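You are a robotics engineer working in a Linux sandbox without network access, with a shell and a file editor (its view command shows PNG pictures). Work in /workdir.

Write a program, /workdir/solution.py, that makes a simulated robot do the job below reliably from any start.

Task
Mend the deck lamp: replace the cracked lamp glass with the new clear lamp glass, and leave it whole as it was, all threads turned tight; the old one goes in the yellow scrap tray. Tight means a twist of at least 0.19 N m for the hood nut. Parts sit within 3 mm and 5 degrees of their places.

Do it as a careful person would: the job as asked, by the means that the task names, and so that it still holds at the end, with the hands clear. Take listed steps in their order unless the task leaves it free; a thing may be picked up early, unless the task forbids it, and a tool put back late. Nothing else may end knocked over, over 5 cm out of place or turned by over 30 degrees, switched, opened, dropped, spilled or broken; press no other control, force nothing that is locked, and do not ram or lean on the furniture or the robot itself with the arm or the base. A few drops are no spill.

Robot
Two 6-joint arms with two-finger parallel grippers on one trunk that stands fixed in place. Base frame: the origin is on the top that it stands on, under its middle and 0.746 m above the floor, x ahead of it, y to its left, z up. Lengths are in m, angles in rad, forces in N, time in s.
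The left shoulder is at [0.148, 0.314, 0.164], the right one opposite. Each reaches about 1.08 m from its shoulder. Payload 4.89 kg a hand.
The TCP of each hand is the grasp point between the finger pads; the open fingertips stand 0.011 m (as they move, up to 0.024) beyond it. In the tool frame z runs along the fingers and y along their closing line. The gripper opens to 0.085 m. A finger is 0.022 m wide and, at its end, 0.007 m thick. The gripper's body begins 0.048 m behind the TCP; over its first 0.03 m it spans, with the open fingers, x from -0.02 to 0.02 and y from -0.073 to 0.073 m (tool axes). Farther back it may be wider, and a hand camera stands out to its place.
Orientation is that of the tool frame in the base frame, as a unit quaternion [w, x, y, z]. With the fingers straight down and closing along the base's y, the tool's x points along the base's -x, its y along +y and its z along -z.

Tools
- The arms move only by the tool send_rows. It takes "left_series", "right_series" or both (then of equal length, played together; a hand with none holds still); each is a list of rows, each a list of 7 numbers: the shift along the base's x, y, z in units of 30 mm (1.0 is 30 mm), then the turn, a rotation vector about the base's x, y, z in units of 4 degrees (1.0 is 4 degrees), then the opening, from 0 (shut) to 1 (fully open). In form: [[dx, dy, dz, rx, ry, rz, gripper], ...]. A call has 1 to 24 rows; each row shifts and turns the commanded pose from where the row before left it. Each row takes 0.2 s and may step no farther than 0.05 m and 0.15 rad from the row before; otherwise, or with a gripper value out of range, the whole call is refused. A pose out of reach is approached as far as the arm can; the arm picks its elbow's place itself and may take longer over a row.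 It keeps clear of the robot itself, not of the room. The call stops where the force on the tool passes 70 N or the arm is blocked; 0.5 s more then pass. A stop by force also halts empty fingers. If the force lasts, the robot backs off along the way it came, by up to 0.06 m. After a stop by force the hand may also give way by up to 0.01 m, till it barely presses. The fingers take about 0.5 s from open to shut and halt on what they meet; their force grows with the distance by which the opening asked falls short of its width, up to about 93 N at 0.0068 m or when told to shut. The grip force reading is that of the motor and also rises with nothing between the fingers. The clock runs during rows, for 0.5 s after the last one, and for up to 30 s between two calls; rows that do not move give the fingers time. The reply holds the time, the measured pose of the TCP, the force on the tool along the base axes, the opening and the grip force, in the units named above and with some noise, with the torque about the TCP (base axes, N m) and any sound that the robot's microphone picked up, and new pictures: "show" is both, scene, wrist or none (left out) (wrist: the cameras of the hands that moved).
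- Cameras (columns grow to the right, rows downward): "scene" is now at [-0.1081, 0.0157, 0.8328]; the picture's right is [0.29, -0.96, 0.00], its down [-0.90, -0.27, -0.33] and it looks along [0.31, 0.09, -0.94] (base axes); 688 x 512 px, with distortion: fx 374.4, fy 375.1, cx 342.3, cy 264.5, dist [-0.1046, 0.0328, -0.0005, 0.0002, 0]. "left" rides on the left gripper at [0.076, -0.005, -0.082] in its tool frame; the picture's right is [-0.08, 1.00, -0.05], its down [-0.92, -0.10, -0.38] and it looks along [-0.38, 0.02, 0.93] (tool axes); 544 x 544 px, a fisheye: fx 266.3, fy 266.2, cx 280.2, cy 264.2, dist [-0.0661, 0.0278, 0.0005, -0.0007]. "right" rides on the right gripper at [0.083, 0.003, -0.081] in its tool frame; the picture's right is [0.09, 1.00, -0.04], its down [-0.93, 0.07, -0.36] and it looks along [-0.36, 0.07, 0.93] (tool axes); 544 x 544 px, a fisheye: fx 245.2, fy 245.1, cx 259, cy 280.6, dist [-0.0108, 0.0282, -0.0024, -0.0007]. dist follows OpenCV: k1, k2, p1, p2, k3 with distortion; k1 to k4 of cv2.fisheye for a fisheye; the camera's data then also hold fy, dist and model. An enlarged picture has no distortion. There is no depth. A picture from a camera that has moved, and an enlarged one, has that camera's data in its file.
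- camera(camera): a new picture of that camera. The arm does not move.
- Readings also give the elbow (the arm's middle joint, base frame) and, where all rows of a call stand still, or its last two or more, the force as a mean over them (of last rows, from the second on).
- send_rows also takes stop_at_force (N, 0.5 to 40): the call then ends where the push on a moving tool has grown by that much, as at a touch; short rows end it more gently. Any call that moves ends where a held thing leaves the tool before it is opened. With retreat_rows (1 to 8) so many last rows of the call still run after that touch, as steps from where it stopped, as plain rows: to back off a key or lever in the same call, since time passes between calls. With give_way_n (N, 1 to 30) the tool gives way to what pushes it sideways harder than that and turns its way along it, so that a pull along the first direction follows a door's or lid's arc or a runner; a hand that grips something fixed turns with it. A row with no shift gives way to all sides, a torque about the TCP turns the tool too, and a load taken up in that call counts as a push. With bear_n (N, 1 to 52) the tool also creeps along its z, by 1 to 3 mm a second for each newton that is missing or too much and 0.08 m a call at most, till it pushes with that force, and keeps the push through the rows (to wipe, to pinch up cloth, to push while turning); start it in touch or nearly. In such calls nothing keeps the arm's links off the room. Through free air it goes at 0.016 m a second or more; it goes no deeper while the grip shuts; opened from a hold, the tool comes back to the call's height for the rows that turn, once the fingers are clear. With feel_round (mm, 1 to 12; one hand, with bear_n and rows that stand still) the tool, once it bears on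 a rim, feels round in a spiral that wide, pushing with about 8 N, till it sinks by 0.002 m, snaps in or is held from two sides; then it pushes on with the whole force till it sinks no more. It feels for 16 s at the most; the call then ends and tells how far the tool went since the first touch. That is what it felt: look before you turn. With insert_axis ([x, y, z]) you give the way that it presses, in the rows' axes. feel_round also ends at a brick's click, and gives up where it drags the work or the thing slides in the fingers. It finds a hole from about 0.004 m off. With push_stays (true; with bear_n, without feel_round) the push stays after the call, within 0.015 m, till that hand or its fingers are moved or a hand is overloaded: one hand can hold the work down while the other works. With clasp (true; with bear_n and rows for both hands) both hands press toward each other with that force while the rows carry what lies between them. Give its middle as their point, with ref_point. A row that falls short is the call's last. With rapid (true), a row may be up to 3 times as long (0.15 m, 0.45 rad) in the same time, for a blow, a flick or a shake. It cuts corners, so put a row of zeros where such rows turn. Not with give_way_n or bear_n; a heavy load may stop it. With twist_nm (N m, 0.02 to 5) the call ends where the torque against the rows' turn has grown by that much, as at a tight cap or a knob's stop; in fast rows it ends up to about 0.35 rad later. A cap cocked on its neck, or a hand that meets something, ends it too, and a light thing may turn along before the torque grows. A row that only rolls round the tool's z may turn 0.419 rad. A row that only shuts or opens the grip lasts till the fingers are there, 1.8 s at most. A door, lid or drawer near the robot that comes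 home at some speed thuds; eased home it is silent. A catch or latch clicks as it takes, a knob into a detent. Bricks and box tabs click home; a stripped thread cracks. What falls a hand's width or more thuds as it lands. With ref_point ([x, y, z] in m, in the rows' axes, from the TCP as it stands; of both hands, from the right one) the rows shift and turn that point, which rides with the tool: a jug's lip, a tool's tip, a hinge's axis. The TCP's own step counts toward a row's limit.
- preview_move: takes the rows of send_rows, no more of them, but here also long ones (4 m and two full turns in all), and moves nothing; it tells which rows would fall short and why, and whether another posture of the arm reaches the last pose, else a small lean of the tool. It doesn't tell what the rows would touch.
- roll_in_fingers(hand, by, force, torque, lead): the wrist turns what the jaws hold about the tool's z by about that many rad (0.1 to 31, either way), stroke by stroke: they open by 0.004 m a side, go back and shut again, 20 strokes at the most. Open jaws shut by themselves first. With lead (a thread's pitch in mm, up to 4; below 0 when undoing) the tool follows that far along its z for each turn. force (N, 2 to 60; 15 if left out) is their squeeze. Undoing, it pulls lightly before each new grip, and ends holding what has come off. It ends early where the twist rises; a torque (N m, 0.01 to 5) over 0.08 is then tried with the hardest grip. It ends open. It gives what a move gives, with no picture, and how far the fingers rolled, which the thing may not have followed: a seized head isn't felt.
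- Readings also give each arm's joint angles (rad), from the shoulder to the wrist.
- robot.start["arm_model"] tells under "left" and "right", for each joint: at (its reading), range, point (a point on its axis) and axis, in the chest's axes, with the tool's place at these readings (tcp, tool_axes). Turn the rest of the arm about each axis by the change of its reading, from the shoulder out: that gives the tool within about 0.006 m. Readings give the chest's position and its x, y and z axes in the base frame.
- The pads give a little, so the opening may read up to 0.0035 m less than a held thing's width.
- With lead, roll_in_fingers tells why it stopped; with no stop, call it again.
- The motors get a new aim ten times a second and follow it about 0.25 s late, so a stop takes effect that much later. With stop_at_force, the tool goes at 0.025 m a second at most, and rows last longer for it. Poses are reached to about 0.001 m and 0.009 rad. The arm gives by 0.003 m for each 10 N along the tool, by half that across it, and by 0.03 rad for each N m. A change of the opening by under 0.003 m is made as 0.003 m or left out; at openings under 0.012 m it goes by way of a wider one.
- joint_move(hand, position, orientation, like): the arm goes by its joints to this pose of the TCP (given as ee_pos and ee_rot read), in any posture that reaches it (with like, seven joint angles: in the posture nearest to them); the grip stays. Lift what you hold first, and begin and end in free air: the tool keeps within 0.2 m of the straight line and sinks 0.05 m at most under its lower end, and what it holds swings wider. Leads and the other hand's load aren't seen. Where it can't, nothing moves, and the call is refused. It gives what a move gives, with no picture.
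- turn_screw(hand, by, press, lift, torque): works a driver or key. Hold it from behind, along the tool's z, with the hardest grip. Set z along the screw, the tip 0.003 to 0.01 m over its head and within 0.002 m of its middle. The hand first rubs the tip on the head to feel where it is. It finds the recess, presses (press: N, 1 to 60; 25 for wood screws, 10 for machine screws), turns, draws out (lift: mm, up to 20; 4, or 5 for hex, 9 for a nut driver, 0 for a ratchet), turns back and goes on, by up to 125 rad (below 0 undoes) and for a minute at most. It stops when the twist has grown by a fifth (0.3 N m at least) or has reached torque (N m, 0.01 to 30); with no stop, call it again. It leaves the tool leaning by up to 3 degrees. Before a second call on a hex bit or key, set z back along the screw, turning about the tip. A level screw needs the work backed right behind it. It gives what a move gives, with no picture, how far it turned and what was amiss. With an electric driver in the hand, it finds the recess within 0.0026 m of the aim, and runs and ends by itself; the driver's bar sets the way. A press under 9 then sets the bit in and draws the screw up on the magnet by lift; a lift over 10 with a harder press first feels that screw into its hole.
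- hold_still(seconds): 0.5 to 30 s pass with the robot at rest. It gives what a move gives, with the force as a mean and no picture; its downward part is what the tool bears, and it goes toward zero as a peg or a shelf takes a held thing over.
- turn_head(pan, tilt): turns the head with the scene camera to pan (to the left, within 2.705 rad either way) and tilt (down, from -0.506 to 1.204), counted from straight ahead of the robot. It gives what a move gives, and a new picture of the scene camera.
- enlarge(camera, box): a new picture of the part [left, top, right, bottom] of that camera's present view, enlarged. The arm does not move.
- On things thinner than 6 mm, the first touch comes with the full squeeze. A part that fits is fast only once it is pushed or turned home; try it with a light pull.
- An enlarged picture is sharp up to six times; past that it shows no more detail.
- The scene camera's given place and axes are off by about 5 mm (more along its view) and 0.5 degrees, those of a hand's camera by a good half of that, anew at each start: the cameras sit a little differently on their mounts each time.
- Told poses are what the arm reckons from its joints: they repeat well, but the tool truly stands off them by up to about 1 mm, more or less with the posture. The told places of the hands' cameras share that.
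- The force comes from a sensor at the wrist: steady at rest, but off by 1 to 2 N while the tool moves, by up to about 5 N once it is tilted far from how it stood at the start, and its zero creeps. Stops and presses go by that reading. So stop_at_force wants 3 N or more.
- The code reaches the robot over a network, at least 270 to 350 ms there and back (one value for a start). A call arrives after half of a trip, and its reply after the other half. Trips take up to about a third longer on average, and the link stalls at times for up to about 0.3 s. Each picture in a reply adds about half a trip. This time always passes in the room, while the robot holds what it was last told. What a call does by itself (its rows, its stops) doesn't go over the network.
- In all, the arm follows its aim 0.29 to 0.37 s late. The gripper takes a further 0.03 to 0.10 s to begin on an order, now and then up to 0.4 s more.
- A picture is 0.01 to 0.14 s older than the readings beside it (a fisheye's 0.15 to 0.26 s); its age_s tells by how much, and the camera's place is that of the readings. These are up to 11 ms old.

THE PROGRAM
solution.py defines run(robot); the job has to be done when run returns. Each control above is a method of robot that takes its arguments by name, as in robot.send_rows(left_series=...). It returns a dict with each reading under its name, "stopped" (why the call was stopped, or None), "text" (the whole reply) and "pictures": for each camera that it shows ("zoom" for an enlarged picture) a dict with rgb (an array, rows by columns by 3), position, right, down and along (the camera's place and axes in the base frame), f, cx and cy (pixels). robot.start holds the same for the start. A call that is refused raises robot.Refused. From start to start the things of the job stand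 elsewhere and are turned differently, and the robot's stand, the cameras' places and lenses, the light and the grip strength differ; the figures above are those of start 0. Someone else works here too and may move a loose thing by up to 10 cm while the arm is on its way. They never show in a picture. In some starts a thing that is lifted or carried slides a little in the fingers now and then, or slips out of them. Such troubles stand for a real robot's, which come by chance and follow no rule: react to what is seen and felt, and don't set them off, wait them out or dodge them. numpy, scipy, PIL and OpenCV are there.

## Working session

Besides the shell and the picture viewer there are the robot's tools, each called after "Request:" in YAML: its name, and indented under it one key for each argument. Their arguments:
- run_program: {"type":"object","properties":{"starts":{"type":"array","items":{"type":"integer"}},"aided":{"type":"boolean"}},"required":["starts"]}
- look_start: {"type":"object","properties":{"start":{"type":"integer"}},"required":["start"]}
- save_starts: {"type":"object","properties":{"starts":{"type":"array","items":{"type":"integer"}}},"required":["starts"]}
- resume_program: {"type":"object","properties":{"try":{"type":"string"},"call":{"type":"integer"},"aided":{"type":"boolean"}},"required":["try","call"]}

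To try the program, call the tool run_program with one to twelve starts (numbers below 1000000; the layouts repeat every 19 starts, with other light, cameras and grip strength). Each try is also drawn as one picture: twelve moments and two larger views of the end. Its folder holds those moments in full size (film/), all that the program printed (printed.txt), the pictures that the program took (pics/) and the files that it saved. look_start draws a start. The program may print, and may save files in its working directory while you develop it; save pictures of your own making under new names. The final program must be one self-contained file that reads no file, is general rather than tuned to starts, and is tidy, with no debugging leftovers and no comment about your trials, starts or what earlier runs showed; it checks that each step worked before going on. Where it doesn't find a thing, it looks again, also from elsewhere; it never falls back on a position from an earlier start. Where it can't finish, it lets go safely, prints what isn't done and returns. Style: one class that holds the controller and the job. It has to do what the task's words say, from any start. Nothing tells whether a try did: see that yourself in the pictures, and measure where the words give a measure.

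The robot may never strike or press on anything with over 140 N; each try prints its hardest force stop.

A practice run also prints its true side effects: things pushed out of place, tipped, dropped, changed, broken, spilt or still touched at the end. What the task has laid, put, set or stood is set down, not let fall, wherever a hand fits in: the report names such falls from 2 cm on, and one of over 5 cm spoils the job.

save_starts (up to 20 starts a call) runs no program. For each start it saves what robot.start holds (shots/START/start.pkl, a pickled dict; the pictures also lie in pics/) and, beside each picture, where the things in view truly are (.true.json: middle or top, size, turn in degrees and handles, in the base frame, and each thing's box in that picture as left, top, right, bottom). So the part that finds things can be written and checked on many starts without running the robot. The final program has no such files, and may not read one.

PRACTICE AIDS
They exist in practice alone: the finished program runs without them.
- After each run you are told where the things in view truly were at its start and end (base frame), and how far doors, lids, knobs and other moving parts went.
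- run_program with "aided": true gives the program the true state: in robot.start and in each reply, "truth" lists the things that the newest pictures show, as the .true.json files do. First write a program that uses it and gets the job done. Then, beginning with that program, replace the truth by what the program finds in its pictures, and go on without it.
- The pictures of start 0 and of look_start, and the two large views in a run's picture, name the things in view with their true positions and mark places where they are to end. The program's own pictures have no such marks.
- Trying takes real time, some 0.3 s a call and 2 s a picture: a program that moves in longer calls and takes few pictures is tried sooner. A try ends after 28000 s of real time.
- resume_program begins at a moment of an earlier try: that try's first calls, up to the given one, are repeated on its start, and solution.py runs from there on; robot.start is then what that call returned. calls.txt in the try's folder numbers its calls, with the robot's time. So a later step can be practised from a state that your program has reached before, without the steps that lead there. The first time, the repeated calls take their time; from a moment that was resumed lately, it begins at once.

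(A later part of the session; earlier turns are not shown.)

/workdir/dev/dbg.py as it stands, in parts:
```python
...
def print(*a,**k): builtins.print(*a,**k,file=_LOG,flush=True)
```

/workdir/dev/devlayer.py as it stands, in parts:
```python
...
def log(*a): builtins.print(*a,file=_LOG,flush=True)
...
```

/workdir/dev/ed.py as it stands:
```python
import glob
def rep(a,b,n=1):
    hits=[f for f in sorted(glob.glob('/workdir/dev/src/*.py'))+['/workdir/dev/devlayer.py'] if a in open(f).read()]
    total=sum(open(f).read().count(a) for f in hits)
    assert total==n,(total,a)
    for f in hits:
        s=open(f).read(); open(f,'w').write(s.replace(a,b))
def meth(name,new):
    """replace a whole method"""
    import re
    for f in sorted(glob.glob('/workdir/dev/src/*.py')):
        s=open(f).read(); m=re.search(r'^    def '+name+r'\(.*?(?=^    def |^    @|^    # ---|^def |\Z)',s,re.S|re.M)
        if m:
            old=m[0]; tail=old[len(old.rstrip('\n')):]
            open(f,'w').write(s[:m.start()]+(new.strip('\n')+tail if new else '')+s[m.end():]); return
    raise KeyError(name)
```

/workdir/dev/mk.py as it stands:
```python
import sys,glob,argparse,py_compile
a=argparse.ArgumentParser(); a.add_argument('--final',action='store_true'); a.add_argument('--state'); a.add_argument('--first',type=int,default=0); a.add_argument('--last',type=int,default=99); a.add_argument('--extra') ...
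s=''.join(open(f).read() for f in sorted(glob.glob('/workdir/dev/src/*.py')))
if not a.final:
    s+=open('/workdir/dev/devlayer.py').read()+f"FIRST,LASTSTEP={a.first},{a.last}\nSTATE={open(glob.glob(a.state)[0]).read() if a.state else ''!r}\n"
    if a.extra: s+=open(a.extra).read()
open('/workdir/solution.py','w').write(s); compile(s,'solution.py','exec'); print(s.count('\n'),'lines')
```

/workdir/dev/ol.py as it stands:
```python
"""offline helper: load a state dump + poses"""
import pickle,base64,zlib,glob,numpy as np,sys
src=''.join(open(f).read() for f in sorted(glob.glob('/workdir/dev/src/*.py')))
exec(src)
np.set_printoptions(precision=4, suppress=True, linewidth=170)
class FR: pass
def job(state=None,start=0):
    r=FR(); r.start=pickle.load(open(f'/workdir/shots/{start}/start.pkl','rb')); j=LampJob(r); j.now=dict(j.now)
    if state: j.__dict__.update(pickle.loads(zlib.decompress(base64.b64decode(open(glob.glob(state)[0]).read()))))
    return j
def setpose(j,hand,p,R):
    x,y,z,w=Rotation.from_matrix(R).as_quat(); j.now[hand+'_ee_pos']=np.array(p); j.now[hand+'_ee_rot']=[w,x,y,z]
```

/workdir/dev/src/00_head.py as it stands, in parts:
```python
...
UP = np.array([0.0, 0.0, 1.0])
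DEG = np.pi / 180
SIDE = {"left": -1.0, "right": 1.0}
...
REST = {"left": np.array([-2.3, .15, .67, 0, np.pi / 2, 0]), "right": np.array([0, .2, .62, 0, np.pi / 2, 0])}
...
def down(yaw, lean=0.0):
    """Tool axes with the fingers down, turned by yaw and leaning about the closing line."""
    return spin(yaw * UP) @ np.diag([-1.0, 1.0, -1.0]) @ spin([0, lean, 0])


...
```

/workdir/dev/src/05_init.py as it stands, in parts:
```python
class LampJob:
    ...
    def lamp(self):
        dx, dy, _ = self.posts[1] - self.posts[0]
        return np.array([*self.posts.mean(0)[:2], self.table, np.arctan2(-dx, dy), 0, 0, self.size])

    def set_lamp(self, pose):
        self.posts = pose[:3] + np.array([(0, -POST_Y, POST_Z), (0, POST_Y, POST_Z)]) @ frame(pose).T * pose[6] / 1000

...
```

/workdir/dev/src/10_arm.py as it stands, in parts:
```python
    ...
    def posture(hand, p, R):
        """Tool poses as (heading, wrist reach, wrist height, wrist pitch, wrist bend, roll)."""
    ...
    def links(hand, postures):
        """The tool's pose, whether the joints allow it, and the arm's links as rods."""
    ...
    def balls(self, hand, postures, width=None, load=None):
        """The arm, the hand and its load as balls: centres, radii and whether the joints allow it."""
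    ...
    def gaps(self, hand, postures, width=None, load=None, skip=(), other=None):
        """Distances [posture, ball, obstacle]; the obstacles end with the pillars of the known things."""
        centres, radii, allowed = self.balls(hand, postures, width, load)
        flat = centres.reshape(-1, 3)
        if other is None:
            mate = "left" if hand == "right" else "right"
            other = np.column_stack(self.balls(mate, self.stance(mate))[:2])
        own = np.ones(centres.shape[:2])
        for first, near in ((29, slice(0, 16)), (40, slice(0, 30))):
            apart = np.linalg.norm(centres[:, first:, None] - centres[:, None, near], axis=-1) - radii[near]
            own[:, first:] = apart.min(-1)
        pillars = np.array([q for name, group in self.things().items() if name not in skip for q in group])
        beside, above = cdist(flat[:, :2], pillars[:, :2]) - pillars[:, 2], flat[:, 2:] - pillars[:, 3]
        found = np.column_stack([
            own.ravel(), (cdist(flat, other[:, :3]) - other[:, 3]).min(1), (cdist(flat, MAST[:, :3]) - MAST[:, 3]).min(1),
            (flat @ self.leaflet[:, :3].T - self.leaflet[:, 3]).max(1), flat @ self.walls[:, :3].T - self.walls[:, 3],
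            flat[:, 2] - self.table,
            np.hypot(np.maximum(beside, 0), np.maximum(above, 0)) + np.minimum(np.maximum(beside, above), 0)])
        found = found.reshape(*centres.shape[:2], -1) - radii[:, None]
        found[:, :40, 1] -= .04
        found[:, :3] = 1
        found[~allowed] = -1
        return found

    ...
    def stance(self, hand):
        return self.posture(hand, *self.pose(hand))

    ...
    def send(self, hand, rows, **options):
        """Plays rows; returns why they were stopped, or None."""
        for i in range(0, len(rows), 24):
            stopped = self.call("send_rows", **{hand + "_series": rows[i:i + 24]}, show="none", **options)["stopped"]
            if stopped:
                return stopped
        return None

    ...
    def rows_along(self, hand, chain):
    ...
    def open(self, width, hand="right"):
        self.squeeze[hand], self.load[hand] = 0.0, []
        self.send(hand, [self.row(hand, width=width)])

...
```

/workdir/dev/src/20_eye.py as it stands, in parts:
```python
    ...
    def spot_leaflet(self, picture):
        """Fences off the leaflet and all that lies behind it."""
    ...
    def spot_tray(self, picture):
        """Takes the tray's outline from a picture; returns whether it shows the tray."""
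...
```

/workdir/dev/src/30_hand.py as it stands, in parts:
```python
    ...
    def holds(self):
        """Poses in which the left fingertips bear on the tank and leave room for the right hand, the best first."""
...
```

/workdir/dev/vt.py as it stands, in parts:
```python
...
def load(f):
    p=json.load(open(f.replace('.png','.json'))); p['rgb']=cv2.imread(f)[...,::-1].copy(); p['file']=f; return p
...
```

View /workdir/v/a.png

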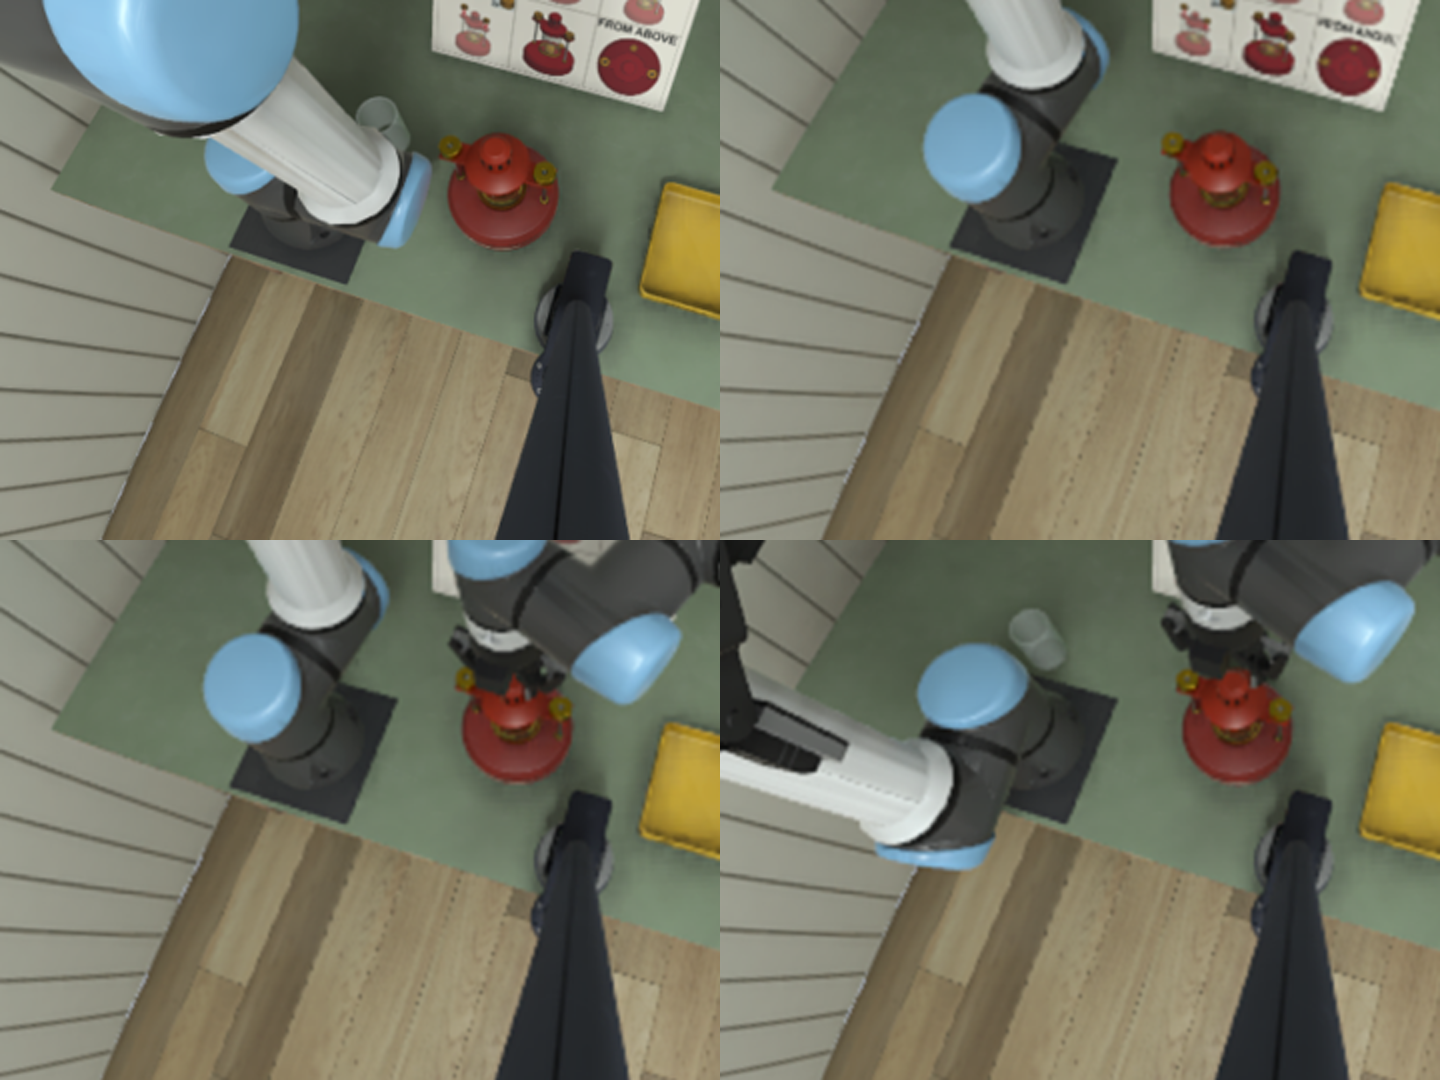

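```bash
cd /workdir/dev; cat > e1.py <<'E'
def extra(self):
    q=self.now['left_joint angles']; 
    g=[t for t in self.robot.start['truth'] if 'clear' in t['name']]
    log(g, q)
    lean=0.0; goal=1.3
    if abs(q[1]+.635)<.003: lean=.8
    if abs(q[1]+.072)<.003: lean=-.8
    if abs(q[0]+.695)<.003 or abs(q[0]+.637)<.003: goal=-1.0
    fold=.6 if lean>=0 else 1.3
    if lean>0: fold=.4
    rh=[.425*np.sin(lean)+.392*np.sin(lean+fold),.425*np.cos(lean)+.392*np.cos(lean+fold)]
    ch=np.array([self.stance('left')]*4); ch[1,2]=max(ch[1,2],.48); ch[2:,1:3]=rh; ch[3,0]=goal
    if lean>0:
        ch=np.array([self.stance('left')]*5); ch[1:,2]=.6; ch[2:,0]=.5; ch[3:,1:3]=[.425*np.sin(.45)+.392*np.sin(.85),.425*np.cos(.45)+.392*np.cos(.85)]; ch[4,0]=goal
    self.send('left',self.rows_along('left',ch[:-1]))
    for a in np.linspace(ch[-2],ch[-1],14)[1:]:
        self.send('left',self.rows_along('left',np.linspace(self.stance('left'),a,3))); log(self.now['left_joint angles'][:4])
    b=ch[-1].copy(); b[0]=.6 if goal>0 else -1.8
    self.send('left',self.rows_along('left',[self.stance('left'),b]))
E
python3 mk.py --last 0 --extra e1.py
```

```text
1311 lines
```

Request:
run_program:
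  starts: [4,23,42,15,13,0]
  aided: true

```text
start 4: the program ran to its end; ended at 26 s after 15 calls; force stops 0; side effects: none; picture: runs/025_start4/film.png
truly, at the start (base frame, m): clear lamp glass middle [0.187, 0.347, 0.041], turned -91.0 degrees; lamp hood middle [0.145, 0.147, 0.159], turned -91.0 degrees; hood nut middle [0.146, 0.209, 0.148], turned -91.0 degrees; hood nut middle [0.145, 0.085, 0.148], turned -91.0 degrees; cracked lamp glass middle [0.145, 0.147, 0.091], turned -91.0 degrees; yellow scrap tray top [0.142, -0.143, 0.003], turned -91.0 degrees; leaflet middle [0.444, 0.144, 0.122], turned -91.0 degrees
truly, at the end (base frame, m): clear lamp glass middle [0.205, 0.447, 0.041], turned -52.0 degrees; lamp hood middle [0.149, 0.145, 0.159], turned -93.0 degrees; hood nut middle [0.152, 0.208, 0.148], turned -93.0 degrees; hood nut middle [0.146, 0.083, 0.148], turned -93.0 degrees; cracked lamp glass middle [0.148, 0.146, 0.091], turned -92.0 degrees; yellow scrap tray top [0.142, -0.143, 0.003], turned -91.0 degrees; leaflet middle [0.444, 0.144, 0.122], turned -91.0 degrees
The lamp is mended and the cracked glass is in the tray.

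start 23: the program ran to its end; ended at 28 s after 15 calls; force stops 4, the hardest at 98 N; side effects: none; picture: runs/025_start23/film.png
truly, at the start (base frame, m): clear lamp glass middle [0.187, 0.347, 0.041], turned -91.0 degrees; lamp hood middle [0.145, 0.147, 0.159], turned -91.0 degrees; hood nut middle [0.146, 0.209, 0.148], turned -91.0 degrees; hood nut middle [0.145, 0.085, 0.148], turned -91.0 degrees; cracked lamp glass middle [0.145, 0.147, 0.091], turned -91.0 degrees; yellow scrap tray top [0.142, -0.143, 0.003], turned -91.0 degrees; leaflet middle [0.444, 0.144, 0.122], turned -91.0 degrees; deck lamp middle [0.145, 0.147, 0.076], turned -91.0 degrees; scrap tray middle [0.142, -0.143, 0.014], turned -91.0 degrees
truly, at the end (base frame, m): clear lamp glass middle [0.213, 0.42, 0.041], turned -68.0 degrees; lamp hood middle [0.149, 0.146, 0.159], turned -93.0 degrees; hood nut middle [0.152, 0.208, 0.148], turned -93.0 degrees; hood nut middle [0.145, 0.084, 0.148], turned -93.0 degrees; cracked lamp glass middle [0.148, 0.146, 0.091], turned -93.0 degrees; yellow scrap tray top [0.142, -0.143, 0.003], turned -91.0 degrees; leaflet middle [0.444, 0.144, 0.122], turned -91.0 degrees; deck lamp middle [0.149, 0.146, 0.076], turned -93.0 degrees; scrap tray middle [0.142, -0.143, 0.014], turned -91.0 degrees
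The lamp is mended and the cracked glass is in the tray.

start 42: the program crashed; ended at 23 s after 10 calls; force stops 0; side effects: dl glass is still touched; picture: runs/025_start42/film.png
truly, at the start (base frame, m): clear lamp glass middle [0.187, 0.347, 0.041], turned -91.0 degrees; lamp hood middle [0.145, 0.147, 0.159], turned -91.0 degrees; hood nut middle [0.146, 0.209, 0.148], turned -91.0 degrees; hood nut middle [0.145, 0.085, 0.148], turned -91.0 degrees; cracked lamp glass middle [0.145, 0.147, 0.091], turned -91.0 degrees; yellow scrap tray top [0.142, -0.143, 0.003], turned -91.0 degrees; leaflet middle [0.444, 0.144, 0.122], turned -91.0 degrees
truly, at the end (base frame, m): clear lamp glass middle [0.198, 0.366, 0.041], turned -85.0 degrees; lamp hood middle [0.148, 0.146, 0.159], turned -93.0 degrees; hood nut middle [0.152, 0.208, 0.148], turned -93.0 degrees; hood nut middle [0.145, 0.084, 0.148], turned -93.0 degrees; cracked lamp glass middle [0.148, 0.146, 0.091], turned -92.0 degrees; yellow scrap tray top [0.142, -0.143, 0.003], turned -91.0 degrees; leaflet middle [0.444, 0.144, 0.122], turned -91.0 degrees
Traceback (most recent call last):
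  File "solution.py", line 1290, in run
    j.run()
    ~~~~~^^
  File "solution.py", line 1211, in run
    step()
    ~~~~^^
  File "solution.py", line 1282, in run
    def run(): log(f'=== {i} {t}'); self.dump(f's{i}'); s()
                                                        ~^^
  File "solution.py", line 1285, in <lambda>
    return ([wrap(-1,'extra',lambda:extra(self))] if 'extra' in globals() else [])+S[FIRST:LASTSTEP]
                                    ~~~~~^^^^^^
  File "solution.py", line 1309, in extra
    self.send('left',self.rows_along('left',np.linspace(self.stance('left'),a,3))); log(self.now['left_joint angles'][:4])
                     ~~~~~~~~~~~~~~~^^^^^^^^^^^^^^^^^^^^^^^^^^^^^^^^^^^^^^^^^^^^^
  File "solution.py", line 462, in rows_along
    postures = np.linspace(a, b, max(len(postures), int(np.abs(b - a)[[0, 3, 4, 5]].max() / .12) + 2))
                                                    ~~~^^^^^^^^^^^^^^^^^^^^^^^^^^^^^^^^^^^^^^^^^
ValueError: cannot convert float NaN to integer

start 15: the program ran to its end; ended at 27 s after 15 calls; force stops 0; side effects: none; picture: runs/025_start15/film.png
truly, at the start (base frame, m): clear lamp glass middle [0.183, 0.341, 0.037], turned -100.0 degrees; lamp hood middle [0.108, 0.149, 0.144], turned -92.0 degrees; hood nut middle [0.11, 0.205, 0.134], turned -92.0 degrees; hood nut middle [0.107, 0.093, 0.134], turned -92.0 degrees; cracked lamp glass middle [0.108, 0.149, 0.082], turned -92.0 degrees; yellow scrap tray top [0.082, -0.152, 0.003], turned -79.0 degrees; leaflet middle [0.375, 0.19, 0.122], turned -100.0 degrees; deck lamp middle [0.108, 0.149, 0.069], turned -92.0 degrees
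truly, at the end (base frame, m): clear lamp glass middle [0.183, 0.341, 0.037], turned -100.0 degrees; lamp hood middle [0.113, 0.147, 0.144], turned -96.0 degrees; hood nut middle [0.119, 0.203, 0.134], turned -96.0 degrees; hood nut middle [0.108, 0.091, 0.134], turned -96.0 degrees; cracked lamp glass middle [0.113, 0.147, 0.082], turned -96.0 degrees; yellow scrap tray top [0.082, -0.152, 0.003], turned -79.0 degrees
The lamp is mended and the cracked glass is in the tray.

start 13: the program ran to its end; ended at 26 s after 15 calls; force stops 0; side effects: none; picture: runs/025_start13/film.png
truly, at the start (base frame, m): clear lamp glass middle [0.186, 0.341, 0.036], turned -92.0 degrees; lamp hood middle [0.14, 0.142, 0.152], turned -92.0 degrees; hood nut middle [0.142, 0.204, 0.141], turned -92.0 degrees; hood nut middle [0.138, 0.081, 0.141], turned -92.0 degrees; cracked lamp glass middle [0.14, 0.142, 0.085], turned -92.0 degrees; yellow scrap tray top [0.131, -0.147, -0.003], turned -92.0 degrees; leaflet middle [0.438, 0.133, 0.13], turned -92.0 degrees; deck lamp middle [0.14, 0.142, 0.07], turned -92.0 degrees
truly, at the end (base frame, m): clear lamp glass middle [0.211, 0.423, 0.036], turned -62.0 degrees; lamp hood middle [0.14, 0.142, 0.152], turned -92.0 degrees; hood nut middle [0.142, 0.204, 0.141], turned -92.0 degrees; hood nut middle [0.138, 0.081, 0.141], turned -92.0 degrees; cracked lamp glass middle [0.14, 0.142, 0.085], turned -92.0 degrees; yellow scrap tray top [0.131, -0.147, -0.003], turned -92.0 degrees; leaflet middle [0.438, 0.133, 0.13], turned -92.0 degrees; deck lamp middle [0.14, 0.142, 0.07], turned -92.0 degrees
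The lamp is mended and the cracked glass is in the tray.

start 0: the program ran to its end; ended at 24 s after 15 calls; force stops 0; side effects: none; picture: runs/025_start0/film.png
truly, at the start (base frame, m): clear lamp glass middle [0.023, 0.291, 0.032], turned -46.0 degrees; lamp hood middle [0.023, 0.153, 0.136], turned -83.0 degrees; hood nut middle [0.017, 0.207, 0.126], turned -83.0 degrees; hood nut middle [0.03, 0.098, 0.126], turned -83.0 degrees; cracked lamp glass middle [0.023, 0.153, 0.076], turned -83.0 degrees; yellow scrap tray top [0.171, -0.118, -0.002], turned -91.0 degrees; leaflet middle [0.356, 0.245, 0.119], turned -85.0 degrees
truly, at the end (base frame, m): clear lamp glass middle [0.023, 0.291, 0.032], turned -46.0 degrees; lamp hood middle [0.016, 0.151, 0.136], turned -77.0 degrees; hood nut middle [0.004, 0.204, 0.126], turned -77.0 degrees; hood nut middle [0.029, 0.097, 0.126], turned -77.0 degrees; cracked lamp glass middle [0.017, 0.151, 0.076], turned -78.0 degrees; yellow scrap tray top [0.171, -0.118, -0.002], turned -91.0 degrees
The lamp is mended and the cracked glass is in the tray.
```

```bash
cd /workdir/runs; for s in 4 23 42 15 13 0; do echo == $s; sed -n 2p 025_start$s/log.txt | grep -o "foot_top_z[^]]*]"; grep -E '>>' 025_start$s/log.txt | cut -c1-150 | head -4; grep -E '^\[-?[0-9]' 025_start$s/log.txt | tail -1; done; grep -v '^\[' 025_start23/log.txt | cut -c1-150 | head -8
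```

```text
== 4
foot_top_z': [-0.002, 0.084]
   >> the left upper arm leant on something, up to 4 N
   >> the left upper arm leant on something, up to 5 N
   >> the left upper arm leant on something, up to 8 N
   >> the left upper arm leant on something, up to 10 N
[-1.3, -0.005, 0.0, 0.607]
== 23
foot_top_z': [-0.002, 0.084]
   >> the left upper arm leant on something, up to 6 N
   >> stops so far: 1, the hardest at 98 N
   >> stops so far: 1, the hardest at 98 N
   >> stops so far: 1, the hardest at 98 N
[-1.131, 0.321, 0.0, 0.63]
== 42
foot_top_z': [-0.002, 0.084]
   >> the left upper arm leant on something, up to 4 N
   >> the left upper arm leant on something, up to 7 N
[-0.782, -0.78, 0.0, 1.311]
== 15
foot_top_z': [-0.002, 0.076]
[-1.302, 0.003, 0.0, 0.595]
== 13
foot_top_z': [-0.007, 0.078]
   >> the left upper arm leant on something, up to 12 N
   >> the left upper arm leant on something, up to 13 N
   >> the left upper arm leant on something, up to 10 N
   >> the left upper arm leant on something, up to 13 N
[-1.3, -0.007, 0.0, 0.609]
== 0
foot_top_z': [-0.006, 0.07]
   >> left hand out of reach, approached as far as the arm can: row 6 (row 6: the arm would meet the robot's body; short by 0.038 m and 0.105 rad)
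[0.998, 0.0, 0.0, 0.599]
=== -1 extra
1 [6] <lambda>.extra l p[606.0 566.8 561.2] y29.8  F[ 0.1 -0.8  1.2] T0.02 w85.2 g0 stopped in row 23 (left hand): the force on the tool passed its li
   >> the left upper arm leant on something, up to 6 N
   >> stops so far: 1, the hardest at 98 N
2 [7] <lambda>.extra l p[612.8 607.8 583.5] y31.7  F[-34.2 -17.3  -5.5] T-0.43 w85.2 g0 
   >> stops so far: 1, the hardest at 98 N
3 [8] <lambda>.extra l p[608.3 647.0 577.6] y34.0  F[-49.9 -27.9   5.3] T-1.97 w85.2 g0 
   >> stops so far: 1, the hardest at 98 N
```

```bash
cd /workdir/dev; python3 - <<'E'
from ed import *
rep("""        found[:, :40, 1] -= .04
""","")
E
cat > h1.py <<'E'
from ol import *
import json
LAY={}
for s in list(range(9))+list(range(10,19)):
    T=sum([json.load(open(f)) if isinstance(json.load(open(f)),list) else json.load(open(f))['things'] for f in glob.glob(f'/workdir/shots/{s}/pics/*.true.json')],[])
    LAY[s]={t['name']:t for t in T}
def setup(s):
    j=job(None,s); L=LAY[s]; h=L['lamp hood']; j.table=L['cracked lamp glass']['foot_top_z'][0]; a,b=L['cracked lamp glass']['foot_top_z']; j.size=(b-a)/.086; j.table=b-.136*j.size
    j.set_lamp(np.array([*h['centre'][:2],j.table,(h['yaw']+90)*DEG,0,0,j.size]))
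    if 'clear lamp glass' in L: j.loose['clear glass']=np.array([*L['clear lamp glass']['centre'][:2],j.table+.086*j.size,0,0,0,j.size])
    j.spot_leaflet(dict(j.lenses['scene'])); j.spot_tray(dict(j.lenses['scene']))
    for h in SIDE: setpose(j,h,*j.links(h,REST[h])[:2])
    return j
NAMES=['base']*3+['sh']*3+['upper']*10+['elbow']*3+['fore']*10+['w1']*4+['w2']*2+['w3']*5+['hand']*30
if __name__=='__main__':
  for s in LAY:
    j=setup(s); H=j.holds(); lamp=j.lamp()
    if not H: print(s,'none'); continue
    b,rb,_=j.balls('left',j.posture('left',*H[0]),0)
    work=[(tip + rise * UP, down(lamp[3] + yaw * DEG)) for tip in j.posts for yaw in range(42, 139, 24) for rise in (.01, .05)]
    a,ra,_=j.balls('right',j.posture('right',np.array([p for p,_ in work]),np.array([R for _,R in work])),.034)
    D=(np.linalg.norm(a[:,:,None]-b,axis=-1)-ra[:,None]-rb).min(0); o={}
    for i in range(len(ra)):
        for m in range(len(rb)): k=NAMES[i]+'-L'+NAMES[m]; o[k]=min(o.get(k,1),D[i,m])
    print(s,lamp[:2],j.posture('left',*H[0]).round(2),[(k,int(v*1000)) for k,v in sorted(o.items(),key=lambda x:x[1])[:4]])
E
python3 h1.py; cut -c1-190 ../runs/024_start10/log.txt | sed -n '/=== 4/,/=== 6/p'
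```

```text
0 [0.023 0.153] [-2.21  0.31  0.04  0.92  2.59  0.32] [('hand-Lfore', 14), ('w3-Lfore', 14), ('hand-Lw1', 15), ('w2-Lfore', 34)]
1 [0.164 0.126] [-1.73  0.18  0.02  0.07  2.65  1.65] [('hand-Lw1', 33), ('hand-Lfore', 40), ('hand-Lhand', 73), ('w3-Lfore', 73)]
2 [0.137 0.129] [-1.83  0.18  0.01  0.12  2.68  1.71] [('hand-Lw1', 24), ('hand-Lfore', 31), ('w3-Lfore', 65), ('w3-Lw1', 67)]
3 [0.137 0.054] [-1.7   0.16 -0.03 -0.57  2.49  0.39] [('hand-Lhand', 39), ('hand-Lfore', 45), ('w3-Lfore', 55), ('w3-Lelbow', 58)]
4 [0.145 0.147] [-1.82  0.24  0.05  0.57  2.66  1.84] [('hand-Lw1', 24), ('hand-Lfore', 28), ('w3-Lfore', 58), ('w3-Lw1', 64)]
5 [0.142 0.046] [-1.61  0.16 -0.02 -0.6   2.37 -2.93] [('hand-Lhand', 28), ('hand-Lfore', 53), ('hand-Lw3', 57), ('w3-Lfore', 66)]
6 [0.134 0.138] [-1.86  0.26  0.04  0.63  2.67  1.83] [('hand-Lw1', 24), ('hand-Lfore', 27), ('w3-Lfore', 54), ('w2-Lfore', 61)]
7 [0.138 0.04 ] [-1.61  0.16 -0.03 -0.64  2.36  0.06] [('hand-Lhand', 22), ('hand-Lfore', 52), ('hand-Lw3', 54), ('w3-Lfore', 56)]
8 [0.139 0.039] [-1.64  0.17 -0.03 -0.62  2.4   0.05] [('hand-Lhand', 31), ('hand-Lfore', 54), ('hand-Lw3', 65), ('w3-Lfore', 65)]
10 [0.151 0.033] [-1.57  0.17 -0.02 -0.63  2.36 -0.16] [('hand-Lhand', 19), ('hand-Lw3', 56), ('hand-Lfore', 61), ('w3-Lfore', 77)]
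11 [0.15  0.027] [-1.54  0.16 -0.03 -0.67  2.28 -0.2 ] [('hand-Lhand', 20), ('hand-Lw3', 56), ('hand-Lfore', 60), ('w3-Lfore', 67)]
12 [0.136 0.151] [-1.86  0.16  0.01  0.16  2.7   1.55] [('hand-Lw1', 18), ('hand-Lfore', 25), ('hand-Lhand', 56), ('w3-Lfore', 58)]
13 [0.14  0.142] [-1.84  0.16  0.01  0.09  2.66  1.67] [('hand-Lw1', 24), ('hand-Lfore', 30), ('w3-Lfore', 62), ('w3-Lw1', 69)]
14 [0.14  0.143] [-1.84  0.16 -0.    0.09  2.7  -2.92] [('hand-Lw1', 24), ('hand-Lfore', 29), ('hand-Lhand', 44), ('w3-Lfore', 61)]
15 [0.108 0.149] [-1.96  0.25  0.04  0.73  2.69 -1.53] [('hand-Lw1', 21), ('hand-Lfore', 26), ('w3-Lfore', 50), ('w2-Lfore', 58)]
16 [0.091 0.142] [-2.01  0.27  0.04  0.78  2.67  0.56] [('hand-Lw1', 20), ('hand-Lfore', 24), ('w3-Lfore', 43), ('w2-Lfore', 53)]
17 [0.156 0.121] [-1.76  0.18  0.01  0.03  2.66  1.6 ] [('hand-Lw1', 34), ('hand-Lfore', 39), ('w3-Lfore', 71), ('hand-Lhand', 74)]
18 [0.142 0.121] [-1.82  0.19  0.02  0.11  2.66  1.69] [('hand-Lw1', 28), ('hand-Lfore', 34), ('w3-Lfore', 67), ('w3-Lw1', 72)]
=== 4 hold the lamp
34 [68] hold_lamp.open l p[-206.4 323.1 590.3] y-131.8  F[ 0.4  0.1 -0.1] T0.01 w0.0 g34 
35 [74] hold_lamp.travel l p[-34.9 89.5 227.9] y-109.6  F[-1.  -0.9  1.1] T0.09 w0.0 g34 
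36 [77] hold_lamp.travel l p[96.0 65.7 72.3] y-97.8  F[-0.9 -1.7  0.8] T0.18 w0.0 g34 
37 [78] hold_lamp.shift l p[95.8 65.6 72.4] y-97.9  F[-0.7 -1.7  0.9] T0.16 w0.0 g34 
38 [81] hold_lamp.shift l p[96.1 65.1 61.0] y-97.9  F[-0.2 -1.3  1.7] T0.09 w0.0 g33 stopped in row 9 (left hand): the force on the tool changed by as much
39 [83] hold_lamp.press.shift l p[95.9 65.3 60.7] y-98.2  F[-0.6 -1.6 20.5] T0.05 w0.0 g34 
=== 5 take off the right nut
40 [84] unscrew.surround.open r p[359.2 -286.1 542.6] y0.5 [-0.1 -0.3] F[-0.   0.6 -0.4] T0.01 w38.4 g0 
41 [88] unscrew.surround.travel r p[144.8 -21.9 178.7] y84.2 [ 0.1 -0.1] F[ 0.  -0.1  0.3] T0.02 w38.4 g0 
42   FIND NUT r ok 0.82 [145.0 -21.4 136.4] a[-5.7 0.0 0.0] s0.870 d[0.0 0.2 -0.2] err[0.0 0.6 -0.6] y-96 t0
43 [90] unscrew.surround.travel r p[144.7 -20.9 170.1] y84.2 [ 0.1 -0.1] F[0.  0.  0.6] T0.01 w38.4 g0 
44 [92] unscrew.surround.line.shift r p[145.8 -22.0 151.0] y84.7 [-0.4  0.1] F[-0.1 -0.2  0.9] T0.02 w38.4 g0 
45 [93] surround.settle.line.shift r p[145.0 -20.6 150.1] y84.1 [ 0.2 -0. ] F[-0.3  0.5  0.3] T0.01 w38.4 g0 
46 [94] surround.settle.line.shift r p[144.7 -21.9 150.1] y84.2 [ 0.2 -0. ] F[-0.2  0.6  0.4] T0.0 w38.4 g0 
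47 [95] surround.settle.line.shift r p[144.7 -21.8 151.2] y84.2 [ 0.2 -0. ] F[-0.5  0.3  0.3] T0.01 w38.4 g0 
48   FIND NUT r ok 0.86 [145.2 -21.6 136.3] a[-5.7 0.0 0.0] s0.870 d[0.1 -0.2 -0.0] err[0.2 0.4 -0.7] y-96 t0
49 [100] unscrew.stroke r p[144.7 -20.7 150.3] y132.8 [-0.5 -0.2] F[-3.8  0.8  0.9] T-0.02 w24.4 g30 
50 [104] unscrew.stroke r p[145.3 -21.2 151.2] y131.7 [0.2 0.1] F[-3.5 -0.4  3.4] T-0.01 w24.0 g20 
51 [109] unscrew.stroke r p[146.0 -21.9 150.5] y132.5 [-0.  -0.1] F[0.  0.7 0. ] T-0.03 w23.2 g20 
52 [110] unscrew.open r p[146.0 -22.0 150.4] y132.5 [-0.  -0.1] F[-0.1  0.1  0.3] T0.0 w32.4 g0 
53   FIND NUT r ok 0.79 [145.6 -21.6 137.4] a[-5.7 0.0 0.0] s0.870 d[0.4 -0.0 0.3] err[-0.4 0.4 -0.6] y-164 t0
54 [116] unscrew.stroke r p[145.8 -21.8 151.8] y132.4 [ 0. -0.] F[-0.3 -0.3  0.3] T0.0 w22.8 g20 
55 [120] unscrew.stroke r p[145.8 -21.9 152.1] y132.4 [0.  0.1] F[-0.2 -0.4  2.9] T-0.01 w23.6 g20 
56 [124] unscrew.stroke r p[145.7 -21.9 152.1] y132.0 [0.1 0.2] F[-0.6 -0.5  2.6] T-0.01 w24.0 g20 
57 [126] unscrew.open r p[145.6 -21.8 151.0] y132.5 [0.1 0.2] F[-0.2  0.   0.7] T0.01 w32.4 g0 
58   FIND NUT r ok 0.81 [145.5 -21.8 137.9] a[-5.7 0.0 0.0] s0.870 d[-0.0 -0.2 -0.3] err[-0.5 0.2 -0.1] y123 t0
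59 [131] unscrew.stroke r p[145.6 -21.8 152.4] y132.1 [ 0.1 -0.3] F[ 0.  -0.2  0.2] T0.0 w24.4 g20 
60 [135] unscrew.stroke r p[145.4 -21.9 152.5] y132.4 [ 0. -0.] F[0.2 0.2 0.1] T-0.02 w24.4 g20 
61 [140] unscrew.stroke r p[144.8 -21.4 152.8] y132.5 [-0.1  0. ] F[-0.8 -0.5  0.6] T-0.01 w24.0 g21 
62 [141] unscrew.open r p[144.9 -21.4 152.8] y132.2 [0.  0.1] F[-0.2 -0.2  0.1] T0.01 w31.9 g0 
63   FIND NUT r ok 0.82 [145.3 -22.1 138.9] a[-5.7 0.0 0.0] s0.870 d[-0.2 -0.3 0.2] err[-0.7 -0.1 -0.1] y52 t0
64 [146] unscrew.stroke r p[145.2 -21.7 153.0] y132.6 [-0.5  0.2] F[-3.6  1.3  0.8] T-0.01 w23.2 g20 
65 [151] unscrew.stroke r p[145.4 -22.1 153.2] y132.1 [ 0.2 -0.2] F[-0.3  0.5  0.7] T-0.02 w22.3 g20 
66 [155] unscrew.stroke r p[145.5 -22.1 153.5] y132.4 [ 0.4 -0.3] F[-0.5  0.4 -0.3] T-0.02 w23.2 g20 
67 [157] unscrew.open r p[145.5 -22.1 153.5] y132.4 [ 0.4 -0.3] F[-0.3  0.1  0. ] T0.0 w32.4 g0 
68   FIND NUT r ok 0.83 [145.2 -21.8 139.6] a[-5.7 0.0 0.0] s0.870 d[-0.1 0.2 -0.1] err[-0.8 0.2 -0.4] y-20 t0
69 [162] unscrew.stroke r p[145.4 -22.0 153.8] y132.5 [-0.1  0. ] F[0.  0.2 0. ] T-0.02 w24.0 g20 
70 [166] unscrew.stroke r p[145.4 -22.1 154.0] y132.0 [-0.1  0. ] F[0.5 0.3 0.1] T-0.02 w24.4 g20 
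71 [171] unscrew.stroke r p[145.7 -22.4 154.2] y132.4 [ 0.1 -0. ] F[ 3.2 -4.6  0.5] T-0.01 w24.4 g20 
72 [172] unscrew.open r p[145.6 -22.4 154.2] y132.4 [ 0.1 -0. ] F[-0.1 -0.2 -0.1] T0.01 w32.4 g0 
73   FIND NUT r ok 0.82 [145.2 -21.9 140.2] a[-5.7 0.0 0.0] s0.870 d[0.1 -0.1 -0.1] err[0.2 0.1 -0.8] y-91 t0
74 [177] unscrew.stroke r p[145.5 -21.8 154.4] y132.2 [ 0.2 -0.1] F[ 2.7 -5.   1. ] T-0.01 w24.0 g20 
75 [182] unscrew.stroke r p[145.0 -21.7 154.7] y132.4 [-0.1  0.3] F[ 3.8 -0.3  2.6] T0.0 w23.2 g20 
76 [187] unscrew.stroke r p[145.3 -22.0 154.9] y132.4 [-0.1 -0.2] F[ 3.1 -0.9  0.5] T-0.01 w22.3 g20 
77 [188] unscrew.open r p[144.2 -21.4 154.4] y132.4 [-0.1 -0.2] F[ 0.8 -0.4  0.2] T0.0 w31.9 g0 
78   FIND NUT r ok 0.82 [144.8 -21.7 141.1] a[-5.7 0.0 0.0] s0.870 d[-0.5 0.2 0.1] err[-0.2 0.3 0.1] y-160 t0
79 [193] unscrew.stroke r p[144.8 -21.6 155.6] y132.4 [-0.3  0.1] F[-0.7  0.   0.3] T-0.03 w22.8 g18 
80 [198] unscrew.stroke r p[144.8 -22.0 155.1] y132.2 [ 0.  -0.3] F[ 0.4 -0.2  0.2] T-0.01 w23.6 g20 
81 [203] unscrew.stroke r p[144.9 -21.9 156.5] y132.5 [0.1 0.2] F[-0.2 -0.5  2.9] T-0.02 w24.0 g20 
82 [204] unscrew.open r p[144.8 -21.9 155.3] y132.6 [0.1 0.2] F[ 0.  -0.   0.5] T0.01 w33.1 g0 
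83   FIND NUT r ok 0.84 [144.9 -22.1 141.8] a[-5.7 0.0 0.0] s0.870 d[0.1 -0.4 -0.1] err[-0.1 -0.1 -0.2] y122 t0
84 [209] unscrew.stroke r p[145.1 -21.5 156.7] y132.1 [ 0.1 -0. ] F[-0.1 -0.5  2.1] T0.0 w24.4 g20 
85 [213] unscrew.stroke r p[144.9 -22.7 155.9] y132.5 [0.3 0. ] F[0.1 0.2 0.3] T0.01 w24.4 g20 
86 [218] unscrew.stroke r p[144.9 -21.2 156.5] y131.8 [-0.3 -0. ] F[-0.2 -0.5  0.1] T0.01 w24.4 g20 
87 [219] unscrew.open r p[144.9 -21.2 156.5] y131.8 [-0.3 -0. ] F[-0.1 -0.1  0.1] T0.0 w32.4 g0 
88   FIND NUT r ok 0.80 [145.4 -21.8 141.8] a[-5.7 0.0 0.0] s0.870 d[0.5 0.3 -0.8] err[0.4 0.2 -0.2] y47 t0
89 [222] unscrew r p[145.7 -22.4 155.5] y84.3 [-0.2  0.2] F[-0.2  0.4 -0.4] T-0.01 w32.4 g0 
90 [223] lift r p[145.5 -22.3 155.5] y84.4 [0.3 0.1] F[-0.9  0.1  0.2] T0.01 w24.4 g17 
91 [225] lift.shift r p[145.5 -22.4 164.3] y84.4 [0.3 0.1] F[ 0.3  0.  -0.5] T-0.01 w24.4 g17 
92 [226] lift.shift r p[145.3 -22.4 176.7] y84.4 [0.3 0.1] F[ 0.2  0.2 -0.5] T-0.01 w24.4 g16 
93 [231] lay_down.carry.travel r p[296.6 -256.5 50.4] y90.1 [0.2 0.2] F[-0.4 -0.3 -0.2] T0.01 w24.4 g17 
94   FIND NUT r ok 0.81 [296.5 -255.7 36.5] a[-89.9 -0.2 -0.1] s0.870 d[0.1 0.3 -0.2] err[-0.5 0.3 -0.5] y51 t0
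95 [233] lay_down.lower.line.shift r p[295.6 -256.2 50.3] y90.0 [0.2 0.2] F[0.4 0.1 0.1] T0.01 w24.4 g17 
96 [234] lay_down.lower.line.shift r p[296.1 -257.3 32.4] y90.0 [0.6 0.5] F[ 0.2 -0.1 -0.1] T0.02 w24.4 g17 
97 [236] lower.settle.line.shift r p[296.3 -257.2 32.5] y90.2 [0.2 0. ] F[-0.3 -0.1  0.5] T0.01 w24.4 g17 
98 [237] lower.settle.line.shift r p[296.2 -256.0 31.2] y90.2 [0.2 0. ] F[-0.5  0.   0.5] T0.02 w24.4 g17 
99 [238] lower.settle.line.shift r p[295.9 -257.3 32.8] y89.5 [0.7 0.5] F[-0.1  0.  -0.4] T-0.01 w24.4 g16 
100 [240] lay_down.lower.shift r p[295.8 -257.1 25.6] y89.5 [0.5 0.5] F[-0.1 -0.2  0.8] T0.01 w24.4 g17 stopped in row 7 (right hand): the force on the tool changed by as muc
101 [242] lay_down.release.open r p[295.8 -257.1 25.5] y89.5 [0.5 0.5] F[ 0.  -0.1  0.4] T0.02 w34.3 g0 
102 [243] lay_down.release.line.shift r p[295.5 -257.4 53.9] y89.5 [0.5 0.5] F[ 0.2 -0.6 -0.3] T-0.01 w34.3 g0 
=== 6 take off the left nut
```

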